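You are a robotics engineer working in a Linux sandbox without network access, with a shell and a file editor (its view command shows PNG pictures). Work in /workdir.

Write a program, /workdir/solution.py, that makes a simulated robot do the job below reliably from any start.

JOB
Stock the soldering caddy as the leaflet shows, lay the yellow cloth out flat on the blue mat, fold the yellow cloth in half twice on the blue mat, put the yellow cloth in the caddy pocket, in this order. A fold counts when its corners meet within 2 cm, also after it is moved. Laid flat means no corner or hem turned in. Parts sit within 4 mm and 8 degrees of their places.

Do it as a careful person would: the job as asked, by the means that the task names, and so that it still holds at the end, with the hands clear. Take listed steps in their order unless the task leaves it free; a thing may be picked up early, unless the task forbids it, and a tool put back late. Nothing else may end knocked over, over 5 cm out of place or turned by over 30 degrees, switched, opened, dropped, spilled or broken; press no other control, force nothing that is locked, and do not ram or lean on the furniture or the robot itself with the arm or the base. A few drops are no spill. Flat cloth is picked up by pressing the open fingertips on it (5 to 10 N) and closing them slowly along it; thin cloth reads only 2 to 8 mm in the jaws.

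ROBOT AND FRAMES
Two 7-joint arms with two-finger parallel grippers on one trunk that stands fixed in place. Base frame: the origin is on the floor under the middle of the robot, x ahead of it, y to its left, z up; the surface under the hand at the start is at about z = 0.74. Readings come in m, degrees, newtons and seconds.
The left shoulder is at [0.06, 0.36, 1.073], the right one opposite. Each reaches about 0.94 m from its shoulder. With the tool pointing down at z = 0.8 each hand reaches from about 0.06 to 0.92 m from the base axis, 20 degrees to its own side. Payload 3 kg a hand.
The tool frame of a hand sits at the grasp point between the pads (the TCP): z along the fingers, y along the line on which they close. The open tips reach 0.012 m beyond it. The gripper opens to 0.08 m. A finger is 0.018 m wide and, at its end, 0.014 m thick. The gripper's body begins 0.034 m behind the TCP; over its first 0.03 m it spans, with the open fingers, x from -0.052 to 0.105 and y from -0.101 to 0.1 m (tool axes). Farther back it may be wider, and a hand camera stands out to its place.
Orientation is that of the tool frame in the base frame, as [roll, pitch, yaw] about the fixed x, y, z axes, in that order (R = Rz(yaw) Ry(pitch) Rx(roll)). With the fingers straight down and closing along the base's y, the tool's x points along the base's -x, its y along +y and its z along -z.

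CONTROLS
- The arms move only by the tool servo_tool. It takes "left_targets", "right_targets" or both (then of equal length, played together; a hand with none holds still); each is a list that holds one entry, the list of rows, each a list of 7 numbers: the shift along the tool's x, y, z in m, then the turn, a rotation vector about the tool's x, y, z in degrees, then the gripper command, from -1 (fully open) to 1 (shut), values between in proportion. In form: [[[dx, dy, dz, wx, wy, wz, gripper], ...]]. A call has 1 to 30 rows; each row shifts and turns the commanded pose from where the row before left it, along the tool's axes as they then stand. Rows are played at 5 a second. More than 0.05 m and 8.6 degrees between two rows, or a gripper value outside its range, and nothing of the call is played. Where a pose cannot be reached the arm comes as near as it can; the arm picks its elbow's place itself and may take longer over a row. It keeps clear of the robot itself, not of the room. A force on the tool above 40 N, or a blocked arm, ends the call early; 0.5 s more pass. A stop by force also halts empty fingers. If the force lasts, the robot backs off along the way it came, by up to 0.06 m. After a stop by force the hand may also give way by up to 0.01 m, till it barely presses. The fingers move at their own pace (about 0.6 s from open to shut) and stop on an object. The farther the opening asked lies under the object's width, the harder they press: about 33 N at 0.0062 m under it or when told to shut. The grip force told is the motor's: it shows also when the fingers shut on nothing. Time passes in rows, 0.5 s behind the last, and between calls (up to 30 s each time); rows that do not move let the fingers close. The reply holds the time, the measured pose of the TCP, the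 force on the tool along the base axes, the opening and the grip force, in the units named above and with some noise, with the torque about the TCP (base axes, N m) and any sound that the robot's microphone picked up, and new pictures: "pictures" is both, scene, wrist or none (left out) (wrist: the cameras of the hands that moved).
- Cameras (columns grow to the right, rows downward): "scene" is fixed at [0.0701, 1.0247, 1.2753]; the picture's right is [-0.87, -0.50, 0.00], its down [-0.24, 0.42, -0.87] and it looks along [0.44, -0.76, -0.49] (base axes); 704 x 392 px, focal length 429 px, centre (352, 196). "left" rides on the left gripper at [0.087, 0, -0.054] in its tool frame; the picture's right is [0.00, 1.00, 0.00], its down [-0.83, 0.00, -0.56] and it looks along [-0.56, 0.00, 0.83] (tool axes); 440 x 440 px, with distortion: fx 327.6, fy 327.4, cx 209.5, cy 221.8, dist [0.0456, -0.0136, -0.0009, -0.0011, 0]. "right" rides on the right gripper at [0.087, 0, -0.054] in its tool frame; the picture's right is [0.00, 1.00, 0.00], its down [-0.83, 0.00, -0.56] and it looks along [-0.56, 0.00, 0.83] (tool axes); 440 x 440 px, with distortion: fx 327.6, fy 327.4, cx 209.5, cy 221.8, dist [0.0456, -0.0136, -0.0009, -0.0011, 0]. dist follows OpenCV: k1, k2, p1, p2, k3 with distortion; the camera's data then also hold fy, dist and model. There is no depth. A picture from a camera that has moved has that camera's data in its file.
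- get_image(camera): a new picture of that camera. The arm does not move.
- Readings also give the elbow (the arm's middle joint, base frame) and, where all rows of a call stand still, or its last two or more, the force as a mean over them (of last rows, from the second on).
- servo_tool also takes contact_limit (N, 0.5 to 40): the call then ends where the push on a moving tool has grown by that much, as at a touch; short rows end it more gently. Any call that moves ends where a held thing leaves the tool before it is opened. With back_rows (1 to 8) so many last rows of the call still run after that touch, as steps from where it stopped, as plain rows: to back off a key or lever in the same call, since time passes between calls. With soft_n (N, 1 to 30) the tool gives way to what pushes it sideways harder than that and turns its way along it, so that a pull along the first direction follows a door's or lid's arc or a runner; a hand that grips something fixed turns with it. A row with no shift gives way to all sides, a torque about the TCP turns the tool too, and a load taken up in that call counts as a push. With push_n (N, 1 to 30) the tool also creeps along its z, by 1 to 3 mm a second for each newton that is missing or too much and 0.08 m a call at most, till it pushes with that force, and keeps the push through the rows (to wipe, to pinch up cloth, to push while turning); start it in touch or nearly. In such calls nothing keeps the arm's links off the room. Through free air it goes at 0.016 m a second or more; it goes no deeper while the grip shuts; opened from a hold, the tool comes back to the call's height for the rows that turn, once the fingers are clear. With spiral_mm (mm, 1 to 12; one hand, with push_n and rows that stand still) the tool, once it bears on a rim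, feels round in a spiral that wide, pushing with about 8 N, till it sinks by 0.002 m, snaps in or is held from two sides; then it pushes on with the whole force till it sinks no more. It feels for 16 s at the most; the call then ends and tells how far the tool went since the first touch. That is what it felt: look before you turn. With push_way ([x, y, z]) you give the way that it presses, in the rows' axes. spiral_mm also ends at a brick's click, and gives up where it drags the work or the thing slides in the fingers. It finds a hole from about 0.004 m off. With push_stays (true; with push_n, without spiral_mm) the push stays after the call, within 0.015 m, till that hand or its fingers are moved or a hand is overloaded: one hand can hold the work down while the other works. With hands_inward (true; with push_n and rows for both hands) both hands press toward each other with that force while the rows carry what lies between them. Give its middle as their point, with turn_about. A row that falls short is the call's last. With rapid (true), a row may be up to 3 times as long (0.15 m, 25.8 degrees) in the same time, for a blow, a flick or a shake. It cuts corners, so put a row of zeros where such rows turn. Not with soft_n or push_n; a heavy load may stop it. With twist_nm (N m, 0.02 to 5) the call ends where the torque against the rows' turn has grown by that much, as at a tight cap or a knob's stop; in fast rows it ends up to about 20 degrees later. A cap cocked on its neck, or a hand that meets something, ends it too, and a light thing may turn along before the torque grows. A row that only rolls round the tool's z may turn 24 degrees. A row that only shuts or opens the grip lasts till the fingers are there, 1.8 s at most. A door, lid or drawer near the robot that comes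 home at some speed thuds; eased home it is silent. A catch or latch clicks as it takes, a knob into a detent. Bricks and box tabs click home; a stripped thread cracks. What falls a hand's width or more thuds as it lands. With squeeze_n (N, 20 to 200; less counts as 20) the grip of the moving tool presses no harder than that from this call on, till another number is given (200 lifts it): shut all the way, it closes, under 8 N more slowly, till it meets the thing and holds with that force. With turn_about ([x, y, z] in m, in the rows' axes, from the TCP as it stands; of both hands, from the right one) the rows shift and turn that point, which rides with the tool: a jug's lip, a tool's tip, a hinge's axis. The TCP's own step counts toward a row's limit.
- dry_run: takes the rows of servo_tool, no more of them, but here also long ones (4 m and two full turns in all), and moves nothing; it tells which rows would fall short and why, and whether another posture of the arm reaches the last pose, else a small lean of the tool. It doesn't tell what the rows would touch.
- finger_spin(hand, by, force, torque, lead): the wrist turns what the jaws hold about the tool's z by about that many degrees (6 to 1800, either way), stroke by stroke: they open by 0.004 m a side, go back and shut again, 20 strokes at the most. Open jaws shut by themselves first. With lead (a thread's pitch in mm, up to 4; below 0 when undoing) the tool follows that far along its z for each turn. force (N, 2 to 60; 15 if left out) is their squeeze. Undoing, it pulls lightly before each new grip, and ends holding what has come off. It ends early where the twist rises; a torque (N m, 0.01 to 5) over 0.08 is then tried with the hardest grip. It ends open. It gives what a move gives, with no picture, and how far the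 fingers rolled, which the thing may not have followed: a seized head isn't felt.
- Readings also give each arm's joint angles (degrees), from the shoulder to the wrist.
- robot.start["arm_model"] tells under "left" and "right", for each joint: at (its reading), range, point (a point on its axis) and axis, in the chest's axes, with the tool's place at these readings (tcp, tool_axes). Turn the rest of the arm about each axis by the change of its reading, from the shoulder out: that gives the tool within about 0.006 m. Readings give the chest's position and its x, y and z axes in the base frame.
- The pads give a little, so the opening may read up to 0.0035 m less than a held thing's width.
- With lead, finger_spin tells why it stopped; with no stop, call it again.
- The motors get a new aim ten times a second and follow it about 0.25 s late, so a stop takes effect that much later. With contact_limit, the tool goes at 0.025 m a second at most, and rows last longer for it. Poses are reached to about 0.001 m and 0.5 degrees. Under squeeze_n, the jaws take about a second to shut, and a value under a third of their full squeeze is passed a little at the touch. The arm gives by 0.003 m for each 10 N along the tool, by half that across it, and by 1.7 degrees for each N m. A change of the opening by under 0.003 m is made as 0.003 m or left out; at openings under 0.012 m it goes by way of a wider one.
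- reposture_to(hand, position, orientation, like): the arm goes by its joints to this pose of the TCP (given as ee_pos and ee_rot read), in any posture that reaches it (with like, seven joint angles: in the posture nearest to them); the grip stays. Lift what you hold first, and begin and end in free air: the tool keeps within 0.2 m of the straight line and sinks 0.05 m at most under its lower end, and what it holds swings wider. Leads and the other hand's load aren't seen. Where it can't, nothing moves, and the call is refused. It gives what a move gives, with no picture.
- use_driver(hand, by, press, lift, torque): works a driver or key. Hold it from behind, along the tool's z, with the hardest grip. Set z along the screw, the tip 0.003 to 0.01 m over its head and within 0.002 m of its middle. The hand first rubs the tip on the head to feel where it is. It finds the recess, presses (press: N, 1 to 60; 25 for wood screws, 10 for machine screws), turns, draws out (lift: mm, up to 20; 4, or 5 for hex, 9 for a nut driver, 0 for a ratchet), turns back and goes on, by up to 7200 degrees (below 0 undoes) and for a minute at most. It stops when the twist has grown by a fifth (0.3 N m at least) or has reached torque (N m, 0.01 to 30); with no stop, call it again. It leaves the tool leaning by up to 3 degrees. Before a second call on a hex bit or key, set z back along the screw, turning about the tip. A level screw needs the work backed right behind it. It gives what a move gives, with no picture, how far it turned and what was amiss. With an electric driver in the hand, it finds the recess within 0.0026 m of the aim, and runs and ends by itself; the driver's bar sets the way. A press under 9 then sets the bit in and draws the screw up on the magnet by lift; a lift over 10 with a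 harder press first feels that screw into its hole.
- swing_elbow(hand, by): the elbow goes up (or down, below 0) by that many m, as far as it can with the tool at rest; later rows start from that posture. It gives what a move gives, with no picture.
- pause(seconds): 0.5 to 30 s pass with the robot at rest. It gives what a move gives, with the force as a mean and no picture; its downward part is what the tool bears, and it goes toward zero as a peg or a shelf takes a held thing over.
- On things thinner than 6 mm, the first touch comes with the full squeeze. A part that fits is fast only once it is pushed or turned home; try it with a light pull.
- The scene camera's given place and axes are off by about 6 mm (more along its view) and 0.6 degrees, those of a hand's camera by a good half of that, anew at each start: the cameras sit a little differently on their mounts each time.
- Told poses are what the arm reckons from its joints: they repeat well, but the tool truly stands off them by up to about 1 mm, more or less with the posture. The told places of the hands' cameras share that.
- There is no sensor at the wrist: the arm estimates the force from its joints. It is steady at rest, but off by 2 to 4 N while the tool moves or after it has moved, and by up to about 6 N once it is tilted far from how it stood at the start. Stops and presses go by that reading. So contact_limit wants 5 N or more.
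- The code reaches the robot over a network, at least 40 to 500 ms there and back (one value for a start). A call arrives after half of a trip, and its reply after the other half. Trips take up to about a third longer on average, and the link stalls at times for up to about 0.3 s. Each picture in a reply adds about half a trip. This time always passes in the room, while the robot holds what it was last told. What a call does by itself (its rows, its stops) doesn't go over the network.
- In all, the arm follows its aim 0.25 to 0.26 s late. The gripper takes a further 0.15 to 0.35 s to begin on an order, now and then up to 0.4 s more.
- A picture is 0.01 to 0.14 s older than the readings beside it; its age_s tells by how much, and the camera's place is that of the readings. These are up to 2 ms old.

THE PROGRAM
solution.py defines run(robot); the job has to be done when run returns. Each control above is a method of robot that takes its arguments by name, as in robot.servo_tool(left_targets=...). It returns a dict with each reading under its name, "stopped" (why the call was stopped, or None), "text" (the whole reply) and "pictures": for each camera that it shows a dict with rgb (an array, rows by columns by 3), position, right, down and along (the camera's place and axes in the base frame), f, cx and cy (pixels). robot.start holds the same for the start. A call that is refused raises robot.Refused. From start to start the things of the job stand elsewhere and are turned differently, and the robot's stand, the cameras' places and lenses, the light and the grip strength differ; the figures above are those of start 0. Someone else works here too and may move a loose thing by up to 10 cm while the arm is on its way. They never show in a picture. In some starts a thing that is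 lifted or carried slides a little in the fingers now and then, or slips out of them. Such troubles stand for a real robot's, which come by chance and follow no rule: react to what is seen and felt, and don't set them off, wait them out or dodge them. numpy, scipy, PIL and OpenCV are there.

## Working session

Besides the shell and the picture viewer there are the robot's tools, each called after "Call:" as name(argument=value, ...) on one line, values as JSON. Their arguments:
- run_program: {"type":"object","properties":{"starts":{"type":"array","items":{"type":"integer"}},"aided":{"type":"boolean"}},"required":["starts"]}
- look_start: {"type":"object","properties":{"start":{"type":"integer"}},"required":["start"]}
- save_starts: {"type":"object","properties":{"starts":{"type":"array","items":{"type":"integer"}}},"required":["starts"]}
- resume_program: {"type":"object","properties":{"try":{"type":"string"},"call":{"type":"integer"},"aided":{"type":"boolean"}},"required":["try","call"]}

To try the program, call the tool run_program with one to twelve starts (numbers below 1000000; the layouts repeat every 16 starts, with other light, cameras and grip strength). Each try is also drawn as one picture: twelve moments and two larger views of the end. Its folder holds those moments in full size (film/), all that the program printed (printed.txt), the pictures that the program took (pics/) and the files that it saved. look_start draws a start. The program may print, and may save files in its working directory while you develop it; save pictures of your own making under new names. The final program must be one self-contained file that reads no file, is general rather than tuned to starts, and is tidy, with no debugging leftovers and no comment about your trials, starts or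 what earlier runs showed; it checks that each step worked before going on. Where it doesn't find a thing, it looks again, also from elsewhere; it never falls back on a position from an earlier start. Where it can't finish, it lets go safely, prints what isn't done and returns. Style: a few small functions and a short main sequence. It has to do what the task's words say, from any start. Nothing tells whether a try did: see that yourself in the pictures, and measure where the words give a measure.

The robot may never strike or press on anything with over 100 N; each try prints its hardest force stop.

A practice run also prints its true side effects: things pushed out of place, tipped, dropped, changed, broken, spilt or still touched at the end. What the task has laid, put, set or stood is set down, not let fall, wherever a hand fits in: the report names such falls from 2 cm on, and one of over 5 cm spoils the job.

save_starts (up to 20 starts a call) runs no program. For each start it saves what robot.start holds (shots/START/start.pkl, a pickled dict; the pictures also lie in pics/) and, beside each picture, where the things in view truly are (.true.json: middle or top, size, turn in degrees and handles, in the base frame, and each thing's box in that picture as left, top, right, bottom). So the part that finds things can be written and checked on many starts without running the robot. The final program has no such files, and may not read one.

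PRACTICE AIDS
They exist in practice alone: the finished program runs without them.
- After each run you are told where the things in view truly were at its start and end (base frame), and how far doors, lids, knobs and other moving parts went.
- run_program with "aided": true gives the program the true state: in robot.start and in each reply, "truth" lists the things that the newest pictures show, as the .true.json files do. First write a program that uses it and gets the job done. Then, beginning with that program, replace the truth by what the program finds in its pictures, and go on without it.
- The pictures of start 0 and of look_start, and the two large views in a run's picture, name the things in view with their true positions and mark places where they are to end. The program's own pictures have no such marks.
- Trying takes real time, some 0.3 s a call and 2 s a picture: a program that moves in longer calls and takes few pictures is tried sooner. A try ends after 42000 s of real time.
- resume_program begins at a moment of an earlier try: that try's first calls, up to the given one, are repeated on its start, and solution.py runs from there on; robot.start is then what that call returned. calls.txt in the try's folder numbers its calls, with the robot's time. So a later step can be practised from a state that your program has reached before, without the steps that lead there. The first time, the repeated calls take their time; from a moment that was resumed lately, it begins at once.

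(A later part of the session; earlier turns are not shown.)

```bash
cd /workdir && cat exp/dbg.py exp/e22.py exp/res.py src/d_bench.py b.sh; sed -n 1,60p src/d_stock.py
```

```text
import time as _time, os as _os
_T0=_time.time()
_LOG=open('log.txt','w')
try: START=int(_os.getcwd().split('start')[-1])
except Exception: START=0
VAR=START//16
TRUTH={}
def log(*a):
    print(*[np.round(x,4).tolist() if isinstance(x,(np.ndarray,np.floating,float)) else x for x in a],file=_LOG,flush=True)
def note_truth(reply):
    for t in reply.get('truth') or []: TRUTH[t['name']]=t
def say(rig, tag, hands=HANDS):
    n=rig.now
    log(tag, 't',n['t'], 'real %.0f'%(_time.time()-_T0), *[f"| {h[0]} {n[h+'_ee_pos']} F {n[h+'_ft_force']} w {n[h+'_grip_width']}" for h in hands])
def cl(tag):
    c=TRUTH.get('yellow cloth')
    if c: log(tag,c['own_corners'],'open',c['lies_open'],'top',c['top_z'],{k:v for k,v in c.items() if k not in ('name','centre','corners','own_corners','lies_open','top_z','box')} or '')
TN={'mask bottle':'solder mask bottle','tinner pot':'tip tinner pot','paste jar':'solder paste jar'}
def tell(part, text):
    t=TRUTH.get(TN.get(part.name,part.name))
    if not part.pose: return log('  ',part.name,text,'NOT FOUND',t and t['centre'])
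    log('  ',part.name,text,'at',part.pose[0].round(3),'tilt %.0f'%part.tilt(),*(['err',((part.pose[0]-t['centre'])*1000).round(1),'true tilt',t['tilt']] if t else []))
def true(): return np.array(TRUTH['yellow cloth']['own_corners'])
def gaps(tag):
    if 'yellow cloth' not in TRUTH: return
    c=true(); t=TRUTH['yellow cloth']; log(tag,'gaps',(np.sort([norm(c[i]-c[j]) for i in range(4) for j in range(i)])*1000).round().astype(int),'xy',(c[:,:2]*1000).round().astype(int),'z',((c[:,2]-MAT)*1000).round().astype(int),'top',round((t['top_z']-MAT)*1000),'open',t['lies_open'])
PICS='wrist'; TRIES=9
SAME=VAR%2; INSET=[.04,.055][(VAR//2)%2]
def run(robot):
    rig=Rig(robot); note_truth(robot.start); log('VARIANT',SAME,INSET)
    try: chain(rig)
    except Unfinished as why: print('UNFINISHED',why)
    say(rig,'END')
def chain(rig):
    bench=meet_bench(rig)
    for p in bench.parts: p.pose=bench.seat(p,90)
    look_at_cloth(rig,bench); bench.free=ndimage.minimum_filter1d(bench.free,25); terrain=Terrain(bench,bench.solids())
    log('SETUP',START,(bench.caddy[0].round(4).tolist(),rig.mount['left'].round(4).tolist(),rig.mount['right'].round(4).tolist()))
    grips=lay_flat(rig,terrain); log('FLAT',rig.now['t']); gaps('FLAT')
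    m=(grips[0].point+grips[1].point)/2; v=unit(grips[0].point-grips[1].point); u=-across(v); c=true()[:,:2]
    order=[int(np.argmax((c-m)@(a*u+b*v))) for a,b in ((-1,1),(1,1),(1,-1),(-1,-1))]; log('  corners rel',((c[order]-m)@np.c_[u,v]*1000).round())
    middle,u=best_place(terrain,range(30,61,5),strip_margins); v=across(u)
    if not pinch_up(rig,grips): return
    gaps('ridge'); drape(rig,grips,middle+v*SIDE/4,-v)
    for k in range(4):
        shape=look_at_cloth(rig,bench,middle,.004); gaps('ONCE'); middle,u,size=shape.frame(u); v=across(u); c=true()[order,:2]
        g=(c[[1,2]]-c[[0,3]])@np.c_[v,u]; log('  lower-top',(g*1000).round(),'size',size,'rel',((c-middle)@np.c_[v,u]*1000).round())
        err=g-[LEAD,0]; i=int(np.argmax(abs(err[:,0])))
        if k==3 or abs(err[i,0])<.0055 or abs(err).max()>.06: break
        both=err[0,0]*err[1,0]>0 and abs(err[1-i,0])>.004; d=err[:,0].mean() if both else err[i,0]
        nudge(rig,terrain,middle+v*.03*np.sign(d)+u*(0 if both else .1*(1-2*i)),v*d,2)
    if abs(g).max()>.035: return
    grips=strip_grips(shape.edge(middle,v),shape.edge(middle,-v)); log('  strip margins',np.round(list(grip_margins(terrain,grips)),3),[g.point for g in grips])
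    come_over(rig,grips); rig.view('left'); rig.view('right')
    if not pinch_up(rig,grips): return
    gaps('ridge2'); drape(rig,grips,middle,u)
    shape=look_at_cloth(rig,bench,middle+u*.07,.006); gaps('TWICE'); middle,u,size=shape.frame(u); c=true()[order,:2]; log('  size',size,'rel T1 L1 L2 T2',((c[[0,1,2,3]]-middle)@np.c_[u,across(u)]*1000).round())
    grip=stack_grip(shape.edge(middle,u),u); log('  stack',grip.margin(terrain))
    if not pinch_up(rig,[grip]): return
    gaps('stack'); into_pocket(rig,terrain,shape,grip)
    rig.lift(HANDS,.16)
    rig.travel('right',*in_reach('right',*camera_at(above(bench.pocket-[0,.06],.36),70,22))); rig.view('right'); gaps('POCKET')
SETUP={505: ([0.4837, 0.2051, 0.772], [-0.0011, 0.0002, 0.0012, -0.0005, -0.0054, 0.0058], [0.0047, -0.0024, -0.0041, -0.0055, -0.002, 0.0009]), 454: ([0.5336, 0.1554, 0.772], [0.0014, 0.0011, -0.0052, 0.0022, 0.0024, -0.0003], [0.0025, 0.0003, 0.0121, -0.0009, 0.0041, -0.0075]), 488: ([0.4337, 0.2558, 0.772], [0.0034, 0.0004, 0.0014, -0.0045, 0.0054, -0.0036], [-0.0033, 0.0009, 0.0008, -0.0036, 0.0012, 0.0013]), 448: ([0.5845, 0.2049, 0.7719], [0.0008, 0.0039, -0.0049, 0.0014, 0.0062, -0.0022], [-0.0023, -0.0076, -0.0006, -0.0045, 0.0029, -0.0027]), 474: ([0.485, 0.1556, 0.772], [-0.0022, -0.0052, -0.0053, 0.0037, 0.0035, 0.0013], [-0.0028, 0.0028, 0.0016, -0.0092, 0.004, -0.0001]), 450: ([0.5345, 0.3552, 0.772], [-0.0014, -0.0026, -0.0019, 0.0005, -0.0028, -0.001], [-0.0023, -0.0025, 0.0029, -0.0025, 0.0078, 0.0026]), 511: ([0.434, 0.2059, 0.772], [0.0045, -0.0002, 0.0031, -0.0058, -0.0002, 0.0054], [-0.0023, 0.0023, -0.0014, 0.0032, 0.0003, -0.0009]), 468: ([0.4355, 0.2543, 0.7719], [0.0001, -0.0021, -0.0049, -0.0026, 0.003, -0.001], [0.0037, 0.0001, 0.0069, -0.0011, 0.0051, -0.0009]), 509: ([0.5357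, 0.2051, 0.7719], [-0.0018, -0.0007, 0.0019, -0.0007, 0.0065, 0.0054], [0.001, 0.0016, 0.0128, -0.0054, 0.003, 0.0086]), 465: ([0.535, 0.3051, 0.7719], [0.001, 0.0019, -0.0032, -0.0063, -0.0025, 0.0079], [0.0041, -0.0004, 0.0077, -0.0035, 0.004, 0.0063]), 491: ([0.5348, 0.2554, 0.772], [0.0017, -0.0005, -0.0023, -0.0076, -0.0006, 0.0074], [0.0006, -0.0002, 0.0043, -0.0086, 0.0052, 0.0006]), 483: ([0.4843, 0.2061, 0.7719], [0.0009, 0.0019, -0.0027, -0.0065, -0.0017, -0.0012], [-0.0004, 0.0046, -0.0067, 0.0003, 0.0017, -0.002])}
PICS='wrist'; TRIES=10; NEAT=NEAT2=.045; DIAGONAL=0
def resume(robot):
    rig=Rig(robot); v=rig.view('right'); b=np.array(TRUTH['yellow cloth']['centre'])
    key=START if START in SETUP else min(SETUP,key=lambda s:abs(s-MINE))
    c,rig.mount['left'],rig.mount['right']=map(np.array,SETUP[key]); import warnings; warnings.simplefilter('ignore'); bench=Bench((c,np.eye(3)),leaflet_parts(),[v]); bench.grey=np.array([90.,90,90])
    for p in bench.parts: p.pose=bench.seat(p,90)
    v.aim(rig.mount['right']); bench.note(v); bench.free=ndimage.minimum_filter1d(bench.free,25)
    log('resumed',START,key,_os.getcwd(),rig.now['t']); gaps('START')
    return rig,bench,Terrain(bench,bench.solids())
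def square(u):
    c=true()[:,:2]; m=c.mean(0); order=[int(np.argmax((c-m)@(a*u+b*across(u)))) for a,b in ((-1,1),(1,1),(1,-1),(-1,-1))]; c=c[order]
    return c,unit(c[1]+c[2]-c[0]-c[3]),order
MINE=491
# ---------------------------------------------------------------- the bench

CELL = 0.002
LEVELS = MAT + 0.0001 + np.r_[np.arange(0, 0.11, 0.002), np.arange(0.11, 0.28, 0.01)]
FIXTURES = [box((-0.135, -0.285, -0.032), (0.135, 0.215, -0.022)), box((-0.106, -0.271, -0.03), (0.106, 0.065, -0.018)),
            box((-0.122, -0.285, -0.03), (0.122, -0.27, -0.012)), box((-0.122, 0.06, -0.03), (0.122, 0.082, -0.012)),
            box((-0.106, -0.064, -0.02), (0.106, 0.065, 0)), box((-0.106, -0.271, -0.02), (0.106, -0.264, 0)),
            box((-0.106, -0.271, -0.02), (-0.1, 0, 0)), box((0.1, -0.271, -0.02), (0.106, 0, 0))]
SHELF = np.array([0.25, 0.11, 0.285])


class Bench:
    """Where the caddy and the parts are, and where the mat has been seen to be free."""

    def __init__(self, caddy, parts, views):
        self.caddy, self.parts = caddy, parts
        board = placed(np.mgrid[-0.12:0.12:0.005, 0.085:0.205:0.005, -0.022:-0.021].reshape(3, -1).T, caddy)
        self.grey = np.nanmedian(np.vstack([sample(view.rgb, view.pixels(board), np.nan) for view in views]), 0)
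        self.grid = np.mgrid[-0.36:0.46:CELL, -0.8:0.66:CELL, 0:1][..., 0].transpose(1, 2, 0) + above(caddy[0], 0)
        self.free = self.grid[..., 0] < caddy[0][0] + 0.15
        self.corner, self.pocket = placed(np.array([[-0.185, -0.285, 0], [0, -0.164, 0]]), caddy)[:, :2]

    def note(self, view):
        self.free |= sample((blue(view) | yellow(view)) & ~view.covered_by(view.fingers, 3), view.pixels(self.grid)) > 0.5
        return classify(view, self.parts, self.grey)

    def cells(self, points):
        return (points[..., :2] - self.grid[0, 0, :2]) / CELL

    def footprint(self, corners):
        mask = np.zeros(self.free.shape, np.uint8)
        return cv2.fillConvexPoly(mask, cv2.convexHull(np.int32(self.cells(corners)[:, ::-1] * 16)), 1, shift=4) > 0

    def solids(self, but=()):
        return [solid for part in self.parts if part.pose and part not in but for solid in part.at()]

    def heights(self, solids):
        """The height of everything on the bench; what is not known behind the board is taken to rise like the leaflet."""
        for solid in solids:
            self.free |= cv2.dilate(np.uint8(self.footprint(solid)), np.ones((7, 7))) > 0
        patches = ndimage.label(self.free)[0]
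        heights = MAT + np.clip(2.7 * CELL * (cv2.distanceTransform(np.uint8(patches != patches[0, 0]), cv2.DIST_L2, 5) - 1), 0, 0.265)
        for solid in [placed(corners, self.caddy) for corners in FIXTURES] + solids:
            faces, under = ConvexHull(solid).equations, self.footprint(solid)
            faces = faces[faces[:, 2] > 0.05]
            heights[under] = np.maximum(heights[under], ((self.grid[under][:, :2] @ faces[:, :2].T + faces[:, 3]) / -faces[:, 2]).min(1))
        return heights

    def under_shelf(self, pose):
        """Whether the hand keeps clear of the wall shelf behind the board."""
        return not (placed(placed(PALM_SKIN, pose), inverse(self.caddy)) > SHELF).all(1).any()

    def seat(self, part, yaw):
        return compose(self.caddy, (np.r_[part.hole, HOLE_FLOOR - CADDY_TOP + part.size[2] / 2], turn(UP, yaw)))


def skin(solids, step):
    """Points all over the faces of convex solids."""
    weights = np.array([(a, b, 40 - a - b) for a in range(41) for b in range(41 - a)]) / 40
    points = np.vstack([weights @ corners[face] for corners in solids for face in ConvexHull(corners).simplices])
    return points[np.unique(np.round(points / step), axis=0, return_index=True)[1]]


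PALM_SKIN = skin(PALM, 0.008)
FINGER_SKIN = skin([box((-0.009, 0, -0.008), (0.009, 0.014, 0.012)), box((-0.0105, 0.005, -0.034), (0.0105, 0.027, -0.008))], 0.003)


class Terrain:
    """The room that the bench leaves to a hand that comes straight down."""

    def __init__(self, bench, solids):
        self.bench, heights = bench, bench.heights(solids)
        self.gaps = np.array([0 * heights] + [cv2.distanceTransform(np.uint8(heights < z), cv2.DIST_L2, 5) * CELL for z in LEVELS], np.float32)

    def room(self, points):
        """The level distance from each point to anything that is as high."""
        i, j = np.clip(np.int32(self.bench.cells(points) + 0.5), 0, np.array(self.gaps.shape[1:]) - 1).T
        return self.gaps[np.searchsorted(LEVELS, points[:, 2]), i, j] - CELL / 2

    def room_for_hand(self, pose, opening):
        finger = FINGER_SKIN + [0, opening / 2, 0]
        return min(self.room(placed(np.r_[finger, finger * [1, -1, 1]], raised(pose, -0.001))).min(),
                   self.room(placed(PALM_SKIN, raised(pose, -0.003))).min() - 0.005)
#!/bin/bash
./build.sh src/a_core.py src/b_view.py exp/dbg.py src/c_parts.py src/d_find.py src/d_bench.py src/d_stock.py src/e_shape.py src/f_cloth.py "$@"
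# ---------------------------------------------------------------- stocking: looking

MOUNT = np.array([0.004, 0.004, 0.004, 0.007, 0.007, 0.007])
RIGHT_REST = np.array([0.42, -0.66, 1.1]), tool(0)


def look_around(rig, caddy, yaws):
    """Pictures of the board and the mat round it from several sides."""
    rig.lift(["left"], CRUISE)
    middle, views = placed(np.array([0, 0.16, 0]), caddy)[:2], []
    for yaw in sorted(yaws, reverse=bool(split("left", *rig.pose("left"))[5] > -50)):
        rig.go({"left": [(*camera_at(above(middle - toward(yaw) * 0.15, 0.4), yaw, 13), 0.08)]})
        rig.unwind("left")
        views.append(rig.view("left"))
    return views


def set_right_camera(rig, parts, caddy):
    """Sets the right camera's mount right by the caddy's holes."""
    rig.travel("left", above(caddy[0][:2] + [0, 0.3], 0.28), tool(-60))
    views = []
    for offset, height, yaw in (((-0.02, -0.2), 0.36, 80), ((0, -0.12), 0.18, 100), ((-0.12, -0.1), 0.28, 30)):
        rig.travel("right", *in_reach("right", above(caddy[0][:2] + offset, height), tool(yaw)))
        views.append(rig.view("right"))
    rig.mount["right"] = fit_caddy(views, parts, caddy, np.zeros(6), np.r_[0.0005, 0.0005, 0.0002, 0, 0, 0.002, MOUNT], (14, 8, 4, 2, 2))[1]
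    log("right mount", rig.mount["right"], np.concatenate(fit_caddy.last[1]).std())  #DEV
    rig.travel("right", *RIGHT_REST)


def meet_bench(rig):
    """Finds the caddy, uses its holes to set the cameras' mounts right, and finds the parts."""
    parts = leaflet_parts()
    rig.lift(HANDS, 0.3)
    rig.travel("right", *RIGHT_REST)
    for place in ((0.4, 0.25, 1.17), (0.4, 0.05, 1.17), (0.4, 0.5, 1.17), (0.48, 0.25, 1.12), (0.3, 0.25, 1.2)):
        rig.go({"left": [(*camera_at(np.array(place), 0, 18), 0.08)]})
        views = [rig.view("left")]
        caddy = find_caddy(views[0], parts)
        if caddy:
            break
    else:
        raise Unfinished("the caddy was not found")
    for yaw in SIDES[0]:
        rig.go({"left": [(above(caddy[0], 0.17), tool(yaw))]})
        views.append(rig.view("left"))
    views += look_around(rig, caddy, SIDES[0])
    caddy, rig.mount["left"] = fit_caddy(views[1:], parts, caddy, np.zeros(6), np.r_[0.01, 0.01, 0.0002, 0, 0, 0.05, MOUNT], (14, 8, 4, 2, 2))
    log("caddy", caddy[0], heading(caddy[1][:, 0]), rig.mount["left"])  #DEV
    views[0].aim(rig.mount["left"])
    bench = Bench(caddy, parts, views[-3:])
    survey(bench, [bench.note(view) for view in views][-3:])
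    set_right_camera(rig, parts, caddy)
    return bench


def shows(view, part, others):
    """The share of the part's upper body that has its colour in a picture; nan if it can't be seen there."""
    spots = np.array([(x, y, part.shoulder - z) for x in (-0.004, 0.004) for y in (-0.004, 0.004) for z in (0.002, 0.008)])
    return np.mean(sample(likeness(view, part, others), view.pixels(placed(spots, part.pose)), np.nan))
```

```bash
cd /workdir
for s in 525 520; do echo == $s; sed -n '/^FLAT /,$p' runs/033_start$s/log.txt | cut -c1-260; grep SETUP runs/033_start$s/log.txt; done; grep -n "" runs/033_start525/calls.txt | sed -n '60,135p' | cut -c1-110
```

```text
== 525
FLAT 342.5
FLAT gaps [272, 278, 286, 287, 396, 399] xy [[489, -409], [756, -330], [692, -66], [413, -133]] z [10, 15, 1, 7] top 25 open 0.92
  corners rel [[-141.0, 141.0], [146.0, 135.0], [140.0, -137.0], [-138.0, -145.0]]
  place [0.17, -0.2] 60.0 [0.021, 0.181, 0.093, 0.068, 0.079, 0.05, 0.169, 0.305, 0.022, 0.403, 0.217, 0.206, 0.156, 0.072, 0.025, 0.089, 0.183, 0.066, 0.198, 0.259, 0.388, 0.022, 0.189, 0.21, 0.111, 0.099, 0.047]
pinched Ridge 1 stretch [0.21 0.09] t 357.9 real 1690 | l [0.5546, -0.1146, 0.7542] F [0.1, 2.1, 5.0] w 0.0028 | r [0.618, -0.3532, 0.7545] F [3.0, 1.3, 5.3] w 0.0028
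ridge gaps [243, 251, 286, 295, 380, 383] xy [[509, -408], [742, -340], [673, -62], [430, -124]] z [9, 14, 10, 8] top 21 open 0.85
hanging gaps [12, 18, 286, 287, 292, 292] xy [[307, -329], [319, -330], [468, -86], [456, -78]] z [6, 7, 1, 12] top 148 open 0.15
down gaps [4, 4, 292, 293, 293, 293] xy [[377, -366], [380, -367], [524, -113], [524, -112]] z [9, 6, 7, 11] top 28 open 0.46
  SHORT 376.4 {'left': [0.0, -0.002, 0.003, 0.05, -0.087, -0.0]}
close [[0.377, -0.366, 0.749], [0.38, -0.367, 0.745], [0.524, -0.113, 0.747], [0.524, -0.112, 0.751]] open 0.48 top 0.768 
ONCE gaps [4, 5, 292, 293, 293, 293] xy [[377, -366], [380, -367], [524, -113], [524, -112]] z [9, 5, 7, 11] top 28 open 0.48
  lower-top [[-1.0, -1.0], [-3.0, 1.0]] size [0.2868, 0.1452] rel [[70.0, 143.0], [70.0, 142.0], [58.0, -150.0], [61.0, -150.0]]
nudged [ 0.534 -0.286] by [ 0.009 -0.006] t 391.2 real 1907 | l [0.5382, -0.2879, 0.7548] F [-3.7, 2.6, 6.8] w 0.0
close [[0.378, -0.365, 0.748], [0.38, -0.367, 0.746], [0.524, -0.113, 0.747], [0.523, -0.112, 0.751]] open 0.49 top 0.757 
ONCE gaps [3, 4, 291, 292, 292, 292] xy [[378, -365], [380, -367], [524, -113], [523, -112]] z [8, 6, 7, 11] top 17 open 0.49
  lower-top [[-1.0, -0.0], [-3.0, -1.0]] size [0.2866, 0.1444] rel [[70.0, 143.0], [69.0, 143.0], [58.0, -149.0], [61.0, -149.0]]
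nudged [ 0.533 -0.286] by [ 0.009 -0.006] t 411.1 real 1970 | l [0.5369, -0.2892, 0.7554] F [0.1, -1.7, 0.8] w 0.0
close [[0.378, -0.365, 0.748], [0.38, -0.367, 0.746], [0.524, -0.113, 0.747], [0.523, -0.112, 0.751]] open 0.49 top 0.757 
ONCE gaps [3, 4, 291, 292, 292, 292] xy [[378, -365], [380, -367], [524, -113], [523, -112]] z [8, 6, 7, 11] top 17 open 0.49
  lower-top [[-1.0, -0.0], [-3.0, -1.0]] size [0.2869, 0.144] rel [[71.0, 143.0], [69.0, 142.0], [58.0, -149.0], [61.0, -149.0]]
  SHORT 430.6 {'left': [0.004, 0.0, 0.0, -0.186, -0.071, 0.489]}
nudged [ 0.534 -0.286] by [ 0.009 -0.006] t 433.8 real 2045 | l [0.5375, -0.2888, 0.7548] F [-1.2, 1.3, 4.6] w 0.0
close [[0.378, -0.365, 0.749], [0.38, -0.366, 0.747], [0.524, -0.113, 0.747], [0.523, -0.113, 0.751]] open 0.49 top 0.757 
ONCE gaps [3, 4, 291, 291, 291, 291] xy [[378, -365], [380, -366], [524, -113], [523, -113]] z [9, 7, 7, 11] top 17 open 0.49
  lower-top [[-1.0, 1.0], [-2.0, 0.0]] size [0.2865, 0.1447] rel [[69.0, 143.0], [68.0, 143.0], [60.0, -148.0], [62.0, -148.0]]
  strip margins [0.165, 0.075, 0.062, 0.08, 0.053] [array([ 0.45128909, -0.23647264]), array([ 0.55767883, -0.30137023])]
pinched Ridge 2 stretch [0.19 0.1 ] t 469.5 real 2225 | l [0.4551, -0.239, 0.7571] F [-1.8, -2.4, 5.9] w 0.0022 | r [0.5536, -0.2994, 0.7568] F [-0.6, 1.9, 5.6] w 0.0031
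ridge2 gaps [21, 22, 252, 271, 272, 291] xy [[391, -349], [390, -371], [525, -113], [511, -127]] z [7, 6, 6, 12] top 21 open 0.46
hanging gaps [38, 49, 50, 85, 99, 125] xy [[427, -317], [476, -315], [535, -255], [440, -281]] z [1, 1, 14, 1] top 145 open 0.16
down gaps [17, 44, 45, 61, 65, 75] xy [[461, -250], [488, -284], [535, -250], [470, -247]] z [15, 20, 1, 1] top 43 open 0.24
close [[0.459, -0.249, 0.75], [0.487, -0.285, 0.756], [0.535, -0.25, 0.741], [0.468, -0.246, 0.741]] open 0.27 top 0.776 
TWICE gaps [13, 46, 46, 61, 67, 77] xy [[459, -249], [487, -285], [535, -250], [468, -246]] z [10, 16, 1, 1] top 36 open 0.27
  size [0.1563, 0.1501] rel T1 L1 L2 T2 [[-58.0, 68.0], [-32.0, 7.0], [-85.0, 33.0], [-65.0, 75.0]]
  stack 0.050999999046325684
pinched Pinch 4 stretch [0.09] t 508.6 real 2454 | r [0.5744, -0.1886, 0.7543] F [1.4, 2.8, 2.4] w 0.0022
stack gaps [8, 48, 49, 64, 73, 80] xy [[455, -253], [486, -290], [535, -250], [462, -249]] z [1, 10, 1, 1] top 36 open 0.25
carried gaps [35, 113, 201, 215, 217, 245] xy [[426, 104], [430, -109], [543, -109], [458, 89]] z [28, 1, 1, 25] top 172 open 0.24
  pocket room 0.04699999839067459
POCKET gaps [51, 132, 167, 188, 206, 237] xy [[431, 111], [417, -92], [549, -92], [455, 70]] z [33, 3, 1, 15] top 70 open 0.33
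END t 523.6 real 2576 | l [0.5292, 0.3397, 1.0203] F [0.2, 0.2, -0.8] w 0.0801 | r [0.5553, 0.0375, 1.0176] F [0.1, 1.5, -0.6] w 0.0795
SETUP 525 ([0.5348, 0.2051, 0.7719], [0.0018, 0.004, -0.0017, 0.0064, 0.0016, 0.0024], [0.0021, -0.0005, -0.0044, 0.0045, -0.0006, -0.0018])
== 520
FLAT 336.6
FLAT gaps [280, 281, 290, 292, 396, 413] xy [[293, -161], [564, -57], [676, -314], [404, -419]] z [4, 10, 12, 1] top 16 open 0.97
  corners rel [[-143.0, 147.0], [147.0, 140.0], [153.0, -140.0], [-139.0, -134.0]]
  place [0.23, -0.2] 60.0 [0.005, 0.118, 0.056, 0.072, 0.078, 0.051, 0.231, 0.264, 0.055, 0.269, 0.178, 0.268, 0.183, 0.072, 0.025, 0.004, 0.247, 0.031, 0.162, 0.122, 0.328, 0.084, 0.144, 0.198, 0.004, 0.046, 0.015]
  STOP 350.3 stopped in row 16 (left hand): the held thing left the tool; the commanded pose is now the measured one
pinched Ridge 1 stretch [0.14 0.04] t 351.7 real 1788 | l [0.4331, -0.126, 0.7545] F [1.4, 0.3, -1.2] w 0.0028 | r [0.5287, -0.3559, 0.7566] F [0.6, -0.3, 0.5] w 0.0025
ridge gaps [250, 262, 284, 288, 379, 388] xy [[316, -144], [553, -63], [659, -326], [413, -415]] z [7, 9, 13, 2] top 21 open 0.88
hanging gaps [23, 36, 264, 280, 287, 304] xy [[419, -29], [429, -61], [292, -305], [286, -283]] z [14, 1, 11, 15] top 156 open 0.14
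down gaps [23, 34, 265, 286, 287, 308] xy [[498, -65], [465, -71], [333, -325], [346, -308]] z [6, 3, 1, 10] top 21 open 0.5
close [[0.498, -0.065, 0.746], [0.465, -0.071, 0.743], [0.333, -0.325, 0.741], [0.346, -0.308, 0.75]] open 0.52 top 0.761 
ONCE gaps [23, 34, 265, 286, 287, 308] xy [[498, -65], [465, -71], [333, -325], [346, -308]] z [6, 3, 1, 10] top 21 open 0.52
  lower-top [[26.0, -21.0], [4.0, -21.0]] size [0.2979, 0.1504] rel [[42.0, 157.0], [68.0, 136.0], [68.0, -150.0], [64.0, -129.0]]
  SHORT 375.3 {'right': [0.003, 0.001, -0.004, 0.3, 0.002, 0.4]}
nudged [ 0.482 -0.121] by [-0.015  0.008] t 384.6 real 1975 | l [0.4667, -0.1127, 0.7549] F [2.7, -0.2, 4.3] w 0.0
  SHORT 390.1 {'left': [0.001, -0.001, 0.003, 0.273, -0.075, -0.3]}
close [[0.484, -0.058, 0.747], [0.464, -0.07, 0.741], [0.333, -0.325, 0.741], [0.345, -0.307, 0.75]] open 0.51 top 0.761 
ONCE gaps [23, 24, 265, 285, 287, 307] xy [[484, -58], [464, -70], [333, -325], [345, -307]] z [7, 1, 1, 10] top 21 open 0.51
  lower-top [[12.0, -20.0], [3.0, -21.0]] size [0.2981, 0.1472] rel [[54.0, 158.0], [66.0, 138.0], [68.0, -149.0], [66.0, -127.0]]
  SHORT 397.7 {'right': [0.003, 0.003, 0.0, -0.001, 0.1, 0.6]}
  SHORT 404.2 {'left': [-0.001, -0.001, 0.003, -0.357, 0.206, -0.059]}
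nudged [ 0.443 -0.326] by [ 0.006 -0.003] t 407.5 real 2056 | l [0.4472, -0.3288, 0.7545] F [-2.3, 0.7, 5.8] w 0.0
  SHORT 414.7 {'left': [0.001, -0.0, -0.003, -0.173, -0.1, -0.0]}
close [[0.483, -0.06, 0.748], [0.464, -0.07, 0.741], [0.333, -0.325, 0.741], [0.347, -0.311, 0.747]] open 0.52 top 0.759 
ONCE gaps [21, 23, 268, 285, 287, 305] xy [[483, -60], [464, -70], [333, -325], [347, -311]] z [8, 1, 1, 7] top 19 open 0.52
  lower-top [[12.0, -18.0], [6.0, -19.0]] size [0.2982, 0.1473] rel [[54.0, 155.0], [67.0, 137.0], [67.0, -149.0], [61.0, -130.0]]
  strip margins [0.105, 0.041, 0.07, 0.074, 0.041] [array([ 0.40122043, -0.192227  ]), array([ 0.51575257, -0.25087394])]
pinched Ridge 2 stretch [0.12 0.06] t 442.9 real 2224 | l [0.4063, -0.1941, 0.7561] F [0.9, -2.7, 4.7] w 0.0044 | r [0.5121, -0.2491, 0.7564] F [-1.4, 0.0, 7.0] w 0.0022
ridge2 gaps [14, 22, 239, 245, 260, 266] xy [[467, -74], [458, -76], [334, -304], [351, -290]] z [11, 1, 1, 4] top 45 open 0.45
hanging gaps [10, 25, 26, 37, 45, 58] xy [[392, -225], [369, -254], [359, -255], [366, -276]] z [5, 1, 3, 15] top 150 open 0.11
down gaps [13, 13, 19, 21, 23, 30] xy [[406, -181], [399, -198], [391, -207], [412, -200]] z [1, 7, 1, 8] top 33 open 0.25
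close [[0.406, -0.181, 0.741], [0.4, -0.198, 0.748], [0.392, -0.206, 0.741], [0.412, -0.199, 0.749]] open 0.26 top 0.769 
TWICE gaps [12, 13, 19, 21, 23, 29] xy [[406, -181], [400, -198], [392, -206], [412, -199]] z [1, 8, 1, 9] top 29 open 0.26
  size [0.1552, 0.1434] rel T1 L1 L2 T2 [[-45.0, 71.0], [-63.0, 69.0], [-74.0, 73.0], [-59.0, 58.0]]
  stack 0.029999999329447746
pinched Pinch 4 stretch [0.05] t 473.2 real 2410 | r [0.5062, -0.13, 0.7571] F [-0.2, 2.1, 4.8] w 0.0029
stack gaps [11, 13, 21, 21, 24, 27] xy [[405, -182], [400, -200], [392, -206], [411, -203]] z [1, 10, 1, 10] top 32 open 0.23
carried gaps [22, 24, 27, 41, 44, 53] xy [[377, 123], [365, 140], [344, 152], [330, 141]] z [40, 34, 35, 55] top 185 open 0.1
  pocket room 0.04699999839067459
  unwind right [28.2, 26.7, 27.7, 90.3, -17.4, 87.8, -10.1] [60.6, 24.5, -11.6, 90.8, -3.0, 85.9, -19.9]
POCKET gaps [14, 21, 22, 24, 29, 42] xy [[372, 159], [352, 158], [334, 162], [355, 144]] z [15, 23, 32, 22] top 48 open 0.25
END t 487.9 real 2518 | l [0.4303, 0.3888, 1.022] F [1.1, -1.1, 0.4] w 0.08 | r [0.4547, 0.0875, 1.0175] F [-0.6, 0.7, 0.2] w 0.08
SETUP 520 ([0.4346, 0.2544, 0.772], [-0.0008, 0.0007, 0.0022, -0.0008, -0.0046, -0.0007], [-0.0012, -0.0007, -0.0019, -0.008, 0.0055, 0.0046])
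60:60 147.5 s servo_tool
61:61 147.8 s get_image
62:62 153.0 s servo_tool
63:63 155.8 s servo_tool
64:64 158.0 s servo_tool
65:65 162.7 s servo_tool
66:66 164.3 s servo_tool
67:67 169.0 s servo_tool
68:68 174.3 s servo_tool
69:69 175.7 s servo_tool
70:70 180.7 s servo_tool
71:71 181.9 s servo_tool
72:72 186.3 s servo_tool
73:73 191.4 s servo_tool
74:74 193.6 s reposture_to
75:75 193.8 s get_image
76:76 196.6 s servo_tool
77:77 200.1 s servo_tool
78:78 203.0 s servo_tool
79:79 208.2 s servo_tool
80:80 209.8 s servo_tool
81:81 215.3 s servo_tool
82:82 218.0 s servo_tool
83:83 223.0 s servo_tool
84:84 224.5 s servo_tool
85:85 228.9 s servo_tool
86:86 230.3 s servo_tool
87:87 233.9 s servo_tool
88:88 234.9 s servo_tool
89:89 239.1 s servo_tool
90:90 239.3 s get_image
91:91 244.3 s servo_tool
92:92 247.0 s servo_tool
93:93 249.2 s servo_tool
94:94 254.2 s servo_tool
95:95 255.8 s servo_tool
96:96 260.5 s servo_tool
97:97 265.8 s servo_tool
98:98 267.2 s servo_tool
99:99 271.4 s servo_tool
100:100 272.9 s servo_tool
101:101 277.2 s servo_tool
102:102 279.8 s reposture_to
103:103 284.7 s servo_tool
104:104 287.0 s reposture_to
105:105 287.2 s get_image
106:106 288.4 s servo_tool
107:107 289.5 s servo_tool
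108:108 291.5 s servo_tool
109:109 291.8 s get_image
110:110 295.1 s servo_tool
111:111 298.4 s servo_tool
112:112 301.4 s servo_tool
113:113 306.4 s servo_tool
114:114 308.0 s servo_tool
115:115 312.5 s servo_tool
116:116 314.8 s servo_tool
117:117 320.1 s servo_tool
118:118 321.6 s servo_tool
119:119 324.9 s servo_tool
120:120 326.2 s servo_tool
121:121 330.6 s servo_tool
122:122 334.6 s servo_tool
123:123 337.5 s reposture_to
124:124 337.8 s get_image
125:125 339.7 s servo_tool
126:126 340.7 s servo_tool
127:127 342.5 s servo_tool
128:128 342.8 s get_image
129:129 346.9 s servo_tool
130:130 349.2 s servo_tool
131:131 351.5 s servo_tool
132:132 356.3 s servo_tool
133:133 357.9 s servo_tool
134:134 362.7 s servo_tool
135:135 365.7 s servo_tool
```

```bash
cd /workdir && cat exp/r1.py mp.py pk.py; sed -n 1,30p src/c_parts.py
```

```text
WIDE=.052
def ridge(hand,point,normal,to_partner,layers=1,wide=WIDE):
    g=Pinch(hand,point,normal,to_partner,layers,wide-GAP); g.R=g.upright; g.start=g.end=point; return g
def pinch_ridge(rig,grips):
    hands=[g.hand for g in grips]; floor=THICK*grips[0].layers*2
    come_over(rig,grips)
    rig.play({h:[(*rig.pose(h),rig.opening[h])]*7 for h in hands},push_n=7,squeeze_n=200); say(rig,'pressed',hands); log('  torque',[rig.now[h+'_ft_torque'] for h in hands])
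    for lo in (grips[0].bite-.012,.006+floor):
      for attempt in range(3):
        wide=min(grips[0].bite+GAP,max(rig.width(h) for h in hands)); op=np.r_[wide,np.arange(wide-.004,lo+.001,-.004),lo,lo]
        stop=rig.play({h:[(*rig.pose(h),o) for o in op] for h in hands},push_n=7,pictures=PICS); gaps('closing')
        if not stop or max(rig.width(h) for h in hands)<lo+.008: break
    rig.play({h:[(*raised(rig.pose(h),.001),0)]*4 for h in hands},pictures=PICS); say(rig,'ridge',hands); gaps('ridge')
def drape(rig,grips,hem,way,length,line):
    carry=Carry(rig,grips); m=carry.start
    carry.move([(m,.04,carry.line),(m,length*.7,carry.line),(m,length+.02,carry.line),(hem-way*.04,length+.02,line)]+[(hem-way*.04,length+.02,line)]*3,.12,pictures=PICS); gaps('hanging')
    carry.lay(hem,way,length,length-.04,line,0,.04); gaps('laid')
    carry.move([(hem+way*(length+.012),.004*grips[0].layers+.004,line)],.08,pictures=PICS); gaps('down')
    P={h:rig.pose(h) for h in carry.hands}
    rig.play({h:[(p+np.r_[way*s,z],R,o) for s,z,o in ((.005,0,.02),(.012,0,.04),(.02,0,.05),(.02,0,.05),(.02,.02,.05),(.02,.05,.05))] for h,(p,R) in P.items()},pictures=PICS); gaps('released')
def run(robot):
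    rig,bench,terrain=resume(robot)
    c,u,order=square(toward(0)); v=across(u); L,R=(c[0]+c[1])/2-v*.02,(c[2]+c[3])/2+v*.02
    grips=[ridge('left',L,u,R-L),ridge('right',R,u,L-R)]; log([g.stretch() for g in grips],order)
    pinch_ridge(rig,grips)
    mid=c.mean(0); drape(rig,grips,mid-u*.06,u,SIDE/2-WIDE/2,heading(v))
    shape=look_at_cloth(rig,bench,mid,.006); gaps('ONCE')
    Q=shape.rectangle(u)[0]; log(Q); a=unit(Q[1]-Q[2]); p=Q[1:3].mean(0)+across(a)*.02
    g=ridge('right',p,a,-across(a),2,.06); log(g.stretch(),g.yaw)
    rig.travel('left',above(bench.corner+[.18,.42],.28),tool(-60))
    pinch_ridge(rig,[g]); drape(rig,[g],p+a*.06,-a,SIDE/2-.03,Carry(rig,[g]).line)
    shape=look_at_cloth(rig,bench,mid,.008); gaps('TWICE'); say(rig,'END')
#!/usr/bin/env python3
# mp.py cols scale crop(y0:y1 or -) RUN:name,name ...   names like 125r, or -3l (3rd picture of that camera from the end)
import sys,glob,cv2,numpy as np,os
cols=int(sys.argv[1]); sc=float(sys.argv[2]); y0,y1=(0,440) if sys.argv[3]=='-' else map(int,sys.argv[3].split(':')); ims=[]
for a in sys.argv[4:]:
    r,names=a.split(':'); run=sorted(glob.glob('runs/'+r.replace('_','_start')+'*'))[0]
    for n in names.split(','):
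        cam={'l':'left','r':'right'}[n[-1]]; k=int(n[:-1]); f=sorted(glob.glob(f'{run}/pics/*_{cam}.png'))[k] if k<0 else f'{run}/pics/{k:03d}_{cam}.png'
        im=cv2.imread(f)[::-1,::-1][y0:y1]; im=cv2.resize(im,None,fx=sc,fy=sc,interpolation=cv2.INTER_AREA if sc<1 else cv2.INTER_CUBIC)
        cv2.putText(im,run[-3:]+':'+os.path.basename(f)[:5],(3,im.shape[0]-5),0,.45,(0,0,255),1); ims.append(im)
while len(ims)%cols: ims.append(ims[0]*0)
cv2.imwrite('v/m.png',np.vstack([np.hstack(ims[i:i+cols]) for i in range(0,len(ims),cols)]))
#!/usr/bin/env python3
# pk.py RUN cols scale name name ... (e.g. 125_right -> 125r)
import sys,glob,cv2,numpy as np
run=sorted(glob.glob('runs/'+sys.argv[1]+'*'))[0]; cols=int(sys.argv[2]); sc=float(sys.argv[3]); ims=[]
for n in sys.argv[4:]:
    im=cv2.imread('%s/pics/%03d_%s.png'%(run,int(n[:-1]),{'l':'left','r':'right'}[n[-1]]))[::-1,::-1]
    im=cv2.resize(im,None,fx=sc,fy=sc,interpolation=cv2.INTER_AREA if sc<1 else cv2.INTER_CUBIC); cv2.putText(im,n,(3,im.shape[0]-5),0,.45,(0,255,255),1); ims.append(im)
while len(ims)%cols: ims.append(ims[0]*0)
cv2.imwrite('v/m.png',np.vstack([np.hstack(ims[i:i+cols]) for i in range(0,len(ims),cols)]))
# ---------------------------------------------------------------- the parts and the caddy

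BOARD, HOLE_FLOOR, CADDY_TOP = 0.75, 0.754, 0.772


class Part:
    """A part with its hole and colours. Its own axes have z toward its top and a box's wide side along x.

    A round part is given by (height, radius) pairs from its foot up, a box by its size, a lid by its height, all in mm.
    """

    def __init__(self, name, hole, colours, profile=None, size=None, lid=0):
        self.name, self.hole, self.colours, self.is_box = name, np.array(hole) / 1000, colours, profile is None
        self.size = np.array(size or [2 * profile[0][1]] * 2 + [profile[-1][0]]) / 1000
        self.pose, self.seated, self.sure, self.views = None, False, 0, []
        self.lid, half = lid / 1000, self.size / 2
        if self.is_box:
            self.solids, self.shoulder = [box(-half, half)], half[2]
        else:
            rims = [circle(r / 1000, z / 1000 - half[2]) for z, r in profile]
            self.solids, self.shoulder = [np.r_[a, b] for a, b in zip(rims, rims[1:]) if b[0, 2] > a[0, 2]], rims[1][0, 2]

    def at(self, pose=None):
        p, R = pose or self.pose
        return [p + corners @ R.T for corners in self.solids]

    def depth(self, R):
        """How far the part reaches below its middle."""
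        return -(np.vstack(self.solids) @ R[2]).min()
```

```bash
cd /workdir && grep -n "" runs/033_start525/calls.txt | sed -n '136,200p' | cut -d: -f2 | tr '\n' ';' | sed 's/servo_tool/s/g'; ls runs/033_start525/pics | grep png | tail -32 | tr '\n' ' '; ls runs/033_start525/film
```

```text
136 367.4 s s;137 370.5 s s;138 371.9 s s;139 376.4 s s;140 378.1 s s;141 380.9 s s;142 381.1 s get_image;143 384.1 s s;144 388.9 s s;145 391.2 s s;146 392.7 s s;147 393.9 s s;148 398.0 s s;149 400.8 s s;150 401.1 s get_image;151 404.1 s s;152 408.9 s s;153 411.1 s s;154 412.9 s s;155 414.0 s s;156 418.2 s s;157 421.7 s s;158 422.0 s get_image;159 425.7 s s;160 430.6 s s;161 431.6 s s;162 433.8 s s;163 435.4 s s;164 436.5 s s;165 440.7 s s;166 444.3 s s;167 444.6 s get_image;168 450.1 s s;169 452.9 s s;170 455.1 s s;171 455.4 s get_image;172 455.8 s get_image;173 457.3 s s;174 458.9 s s;175 461.3 s s;176 467.9 s s;177 469.5 s s;178 473.2 s s;179 476.0 s s;180 477.7 s s;181 485.8 s s;182 487.0 s s;183 490.2 s s;184 495.2 s s;185 495.4 s get_image;186 501.0 s s;187 502.7 s s;188 507.0 s s;189 508.6 s s;190 513.4 s s;191 515.9 s s;192 517.2 s s;193 520.4 s s;194 521.8 s s;195 523.6 s s;196 523.9 s get_image;168_right.png 169_left.png 169_right.png 170_left.png 170_right.png 171_left.png 171_right.png 172_left.png 172_right.png 178_right.png 187_right.png 196_right.png 206_right.png 210_left.png 211_right.png 217_left.png 217_right.png 218_left.png 218_right.png 219_left.png 219_right.png 220_left.png 220_right.png 221_left.png 221_right.png 226_right.png 230_right.png 231_right.png 233_right.png 234_right.png 235_right.png 238_right.png 00_0s.png
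01_23s.png
02_57s.png
03_80s.png
04_111s.png
05_148s.png
06_174s.png
07_223s.png
08_280s.png
09_349s.png
10_435s.png
11_524s.png
```

```bash
cd /workdir && ./pk.py 033_start525 4 0.8 206r 210l 217l 218l 211r 217r 218r 219r
```

```text
(no output)
```

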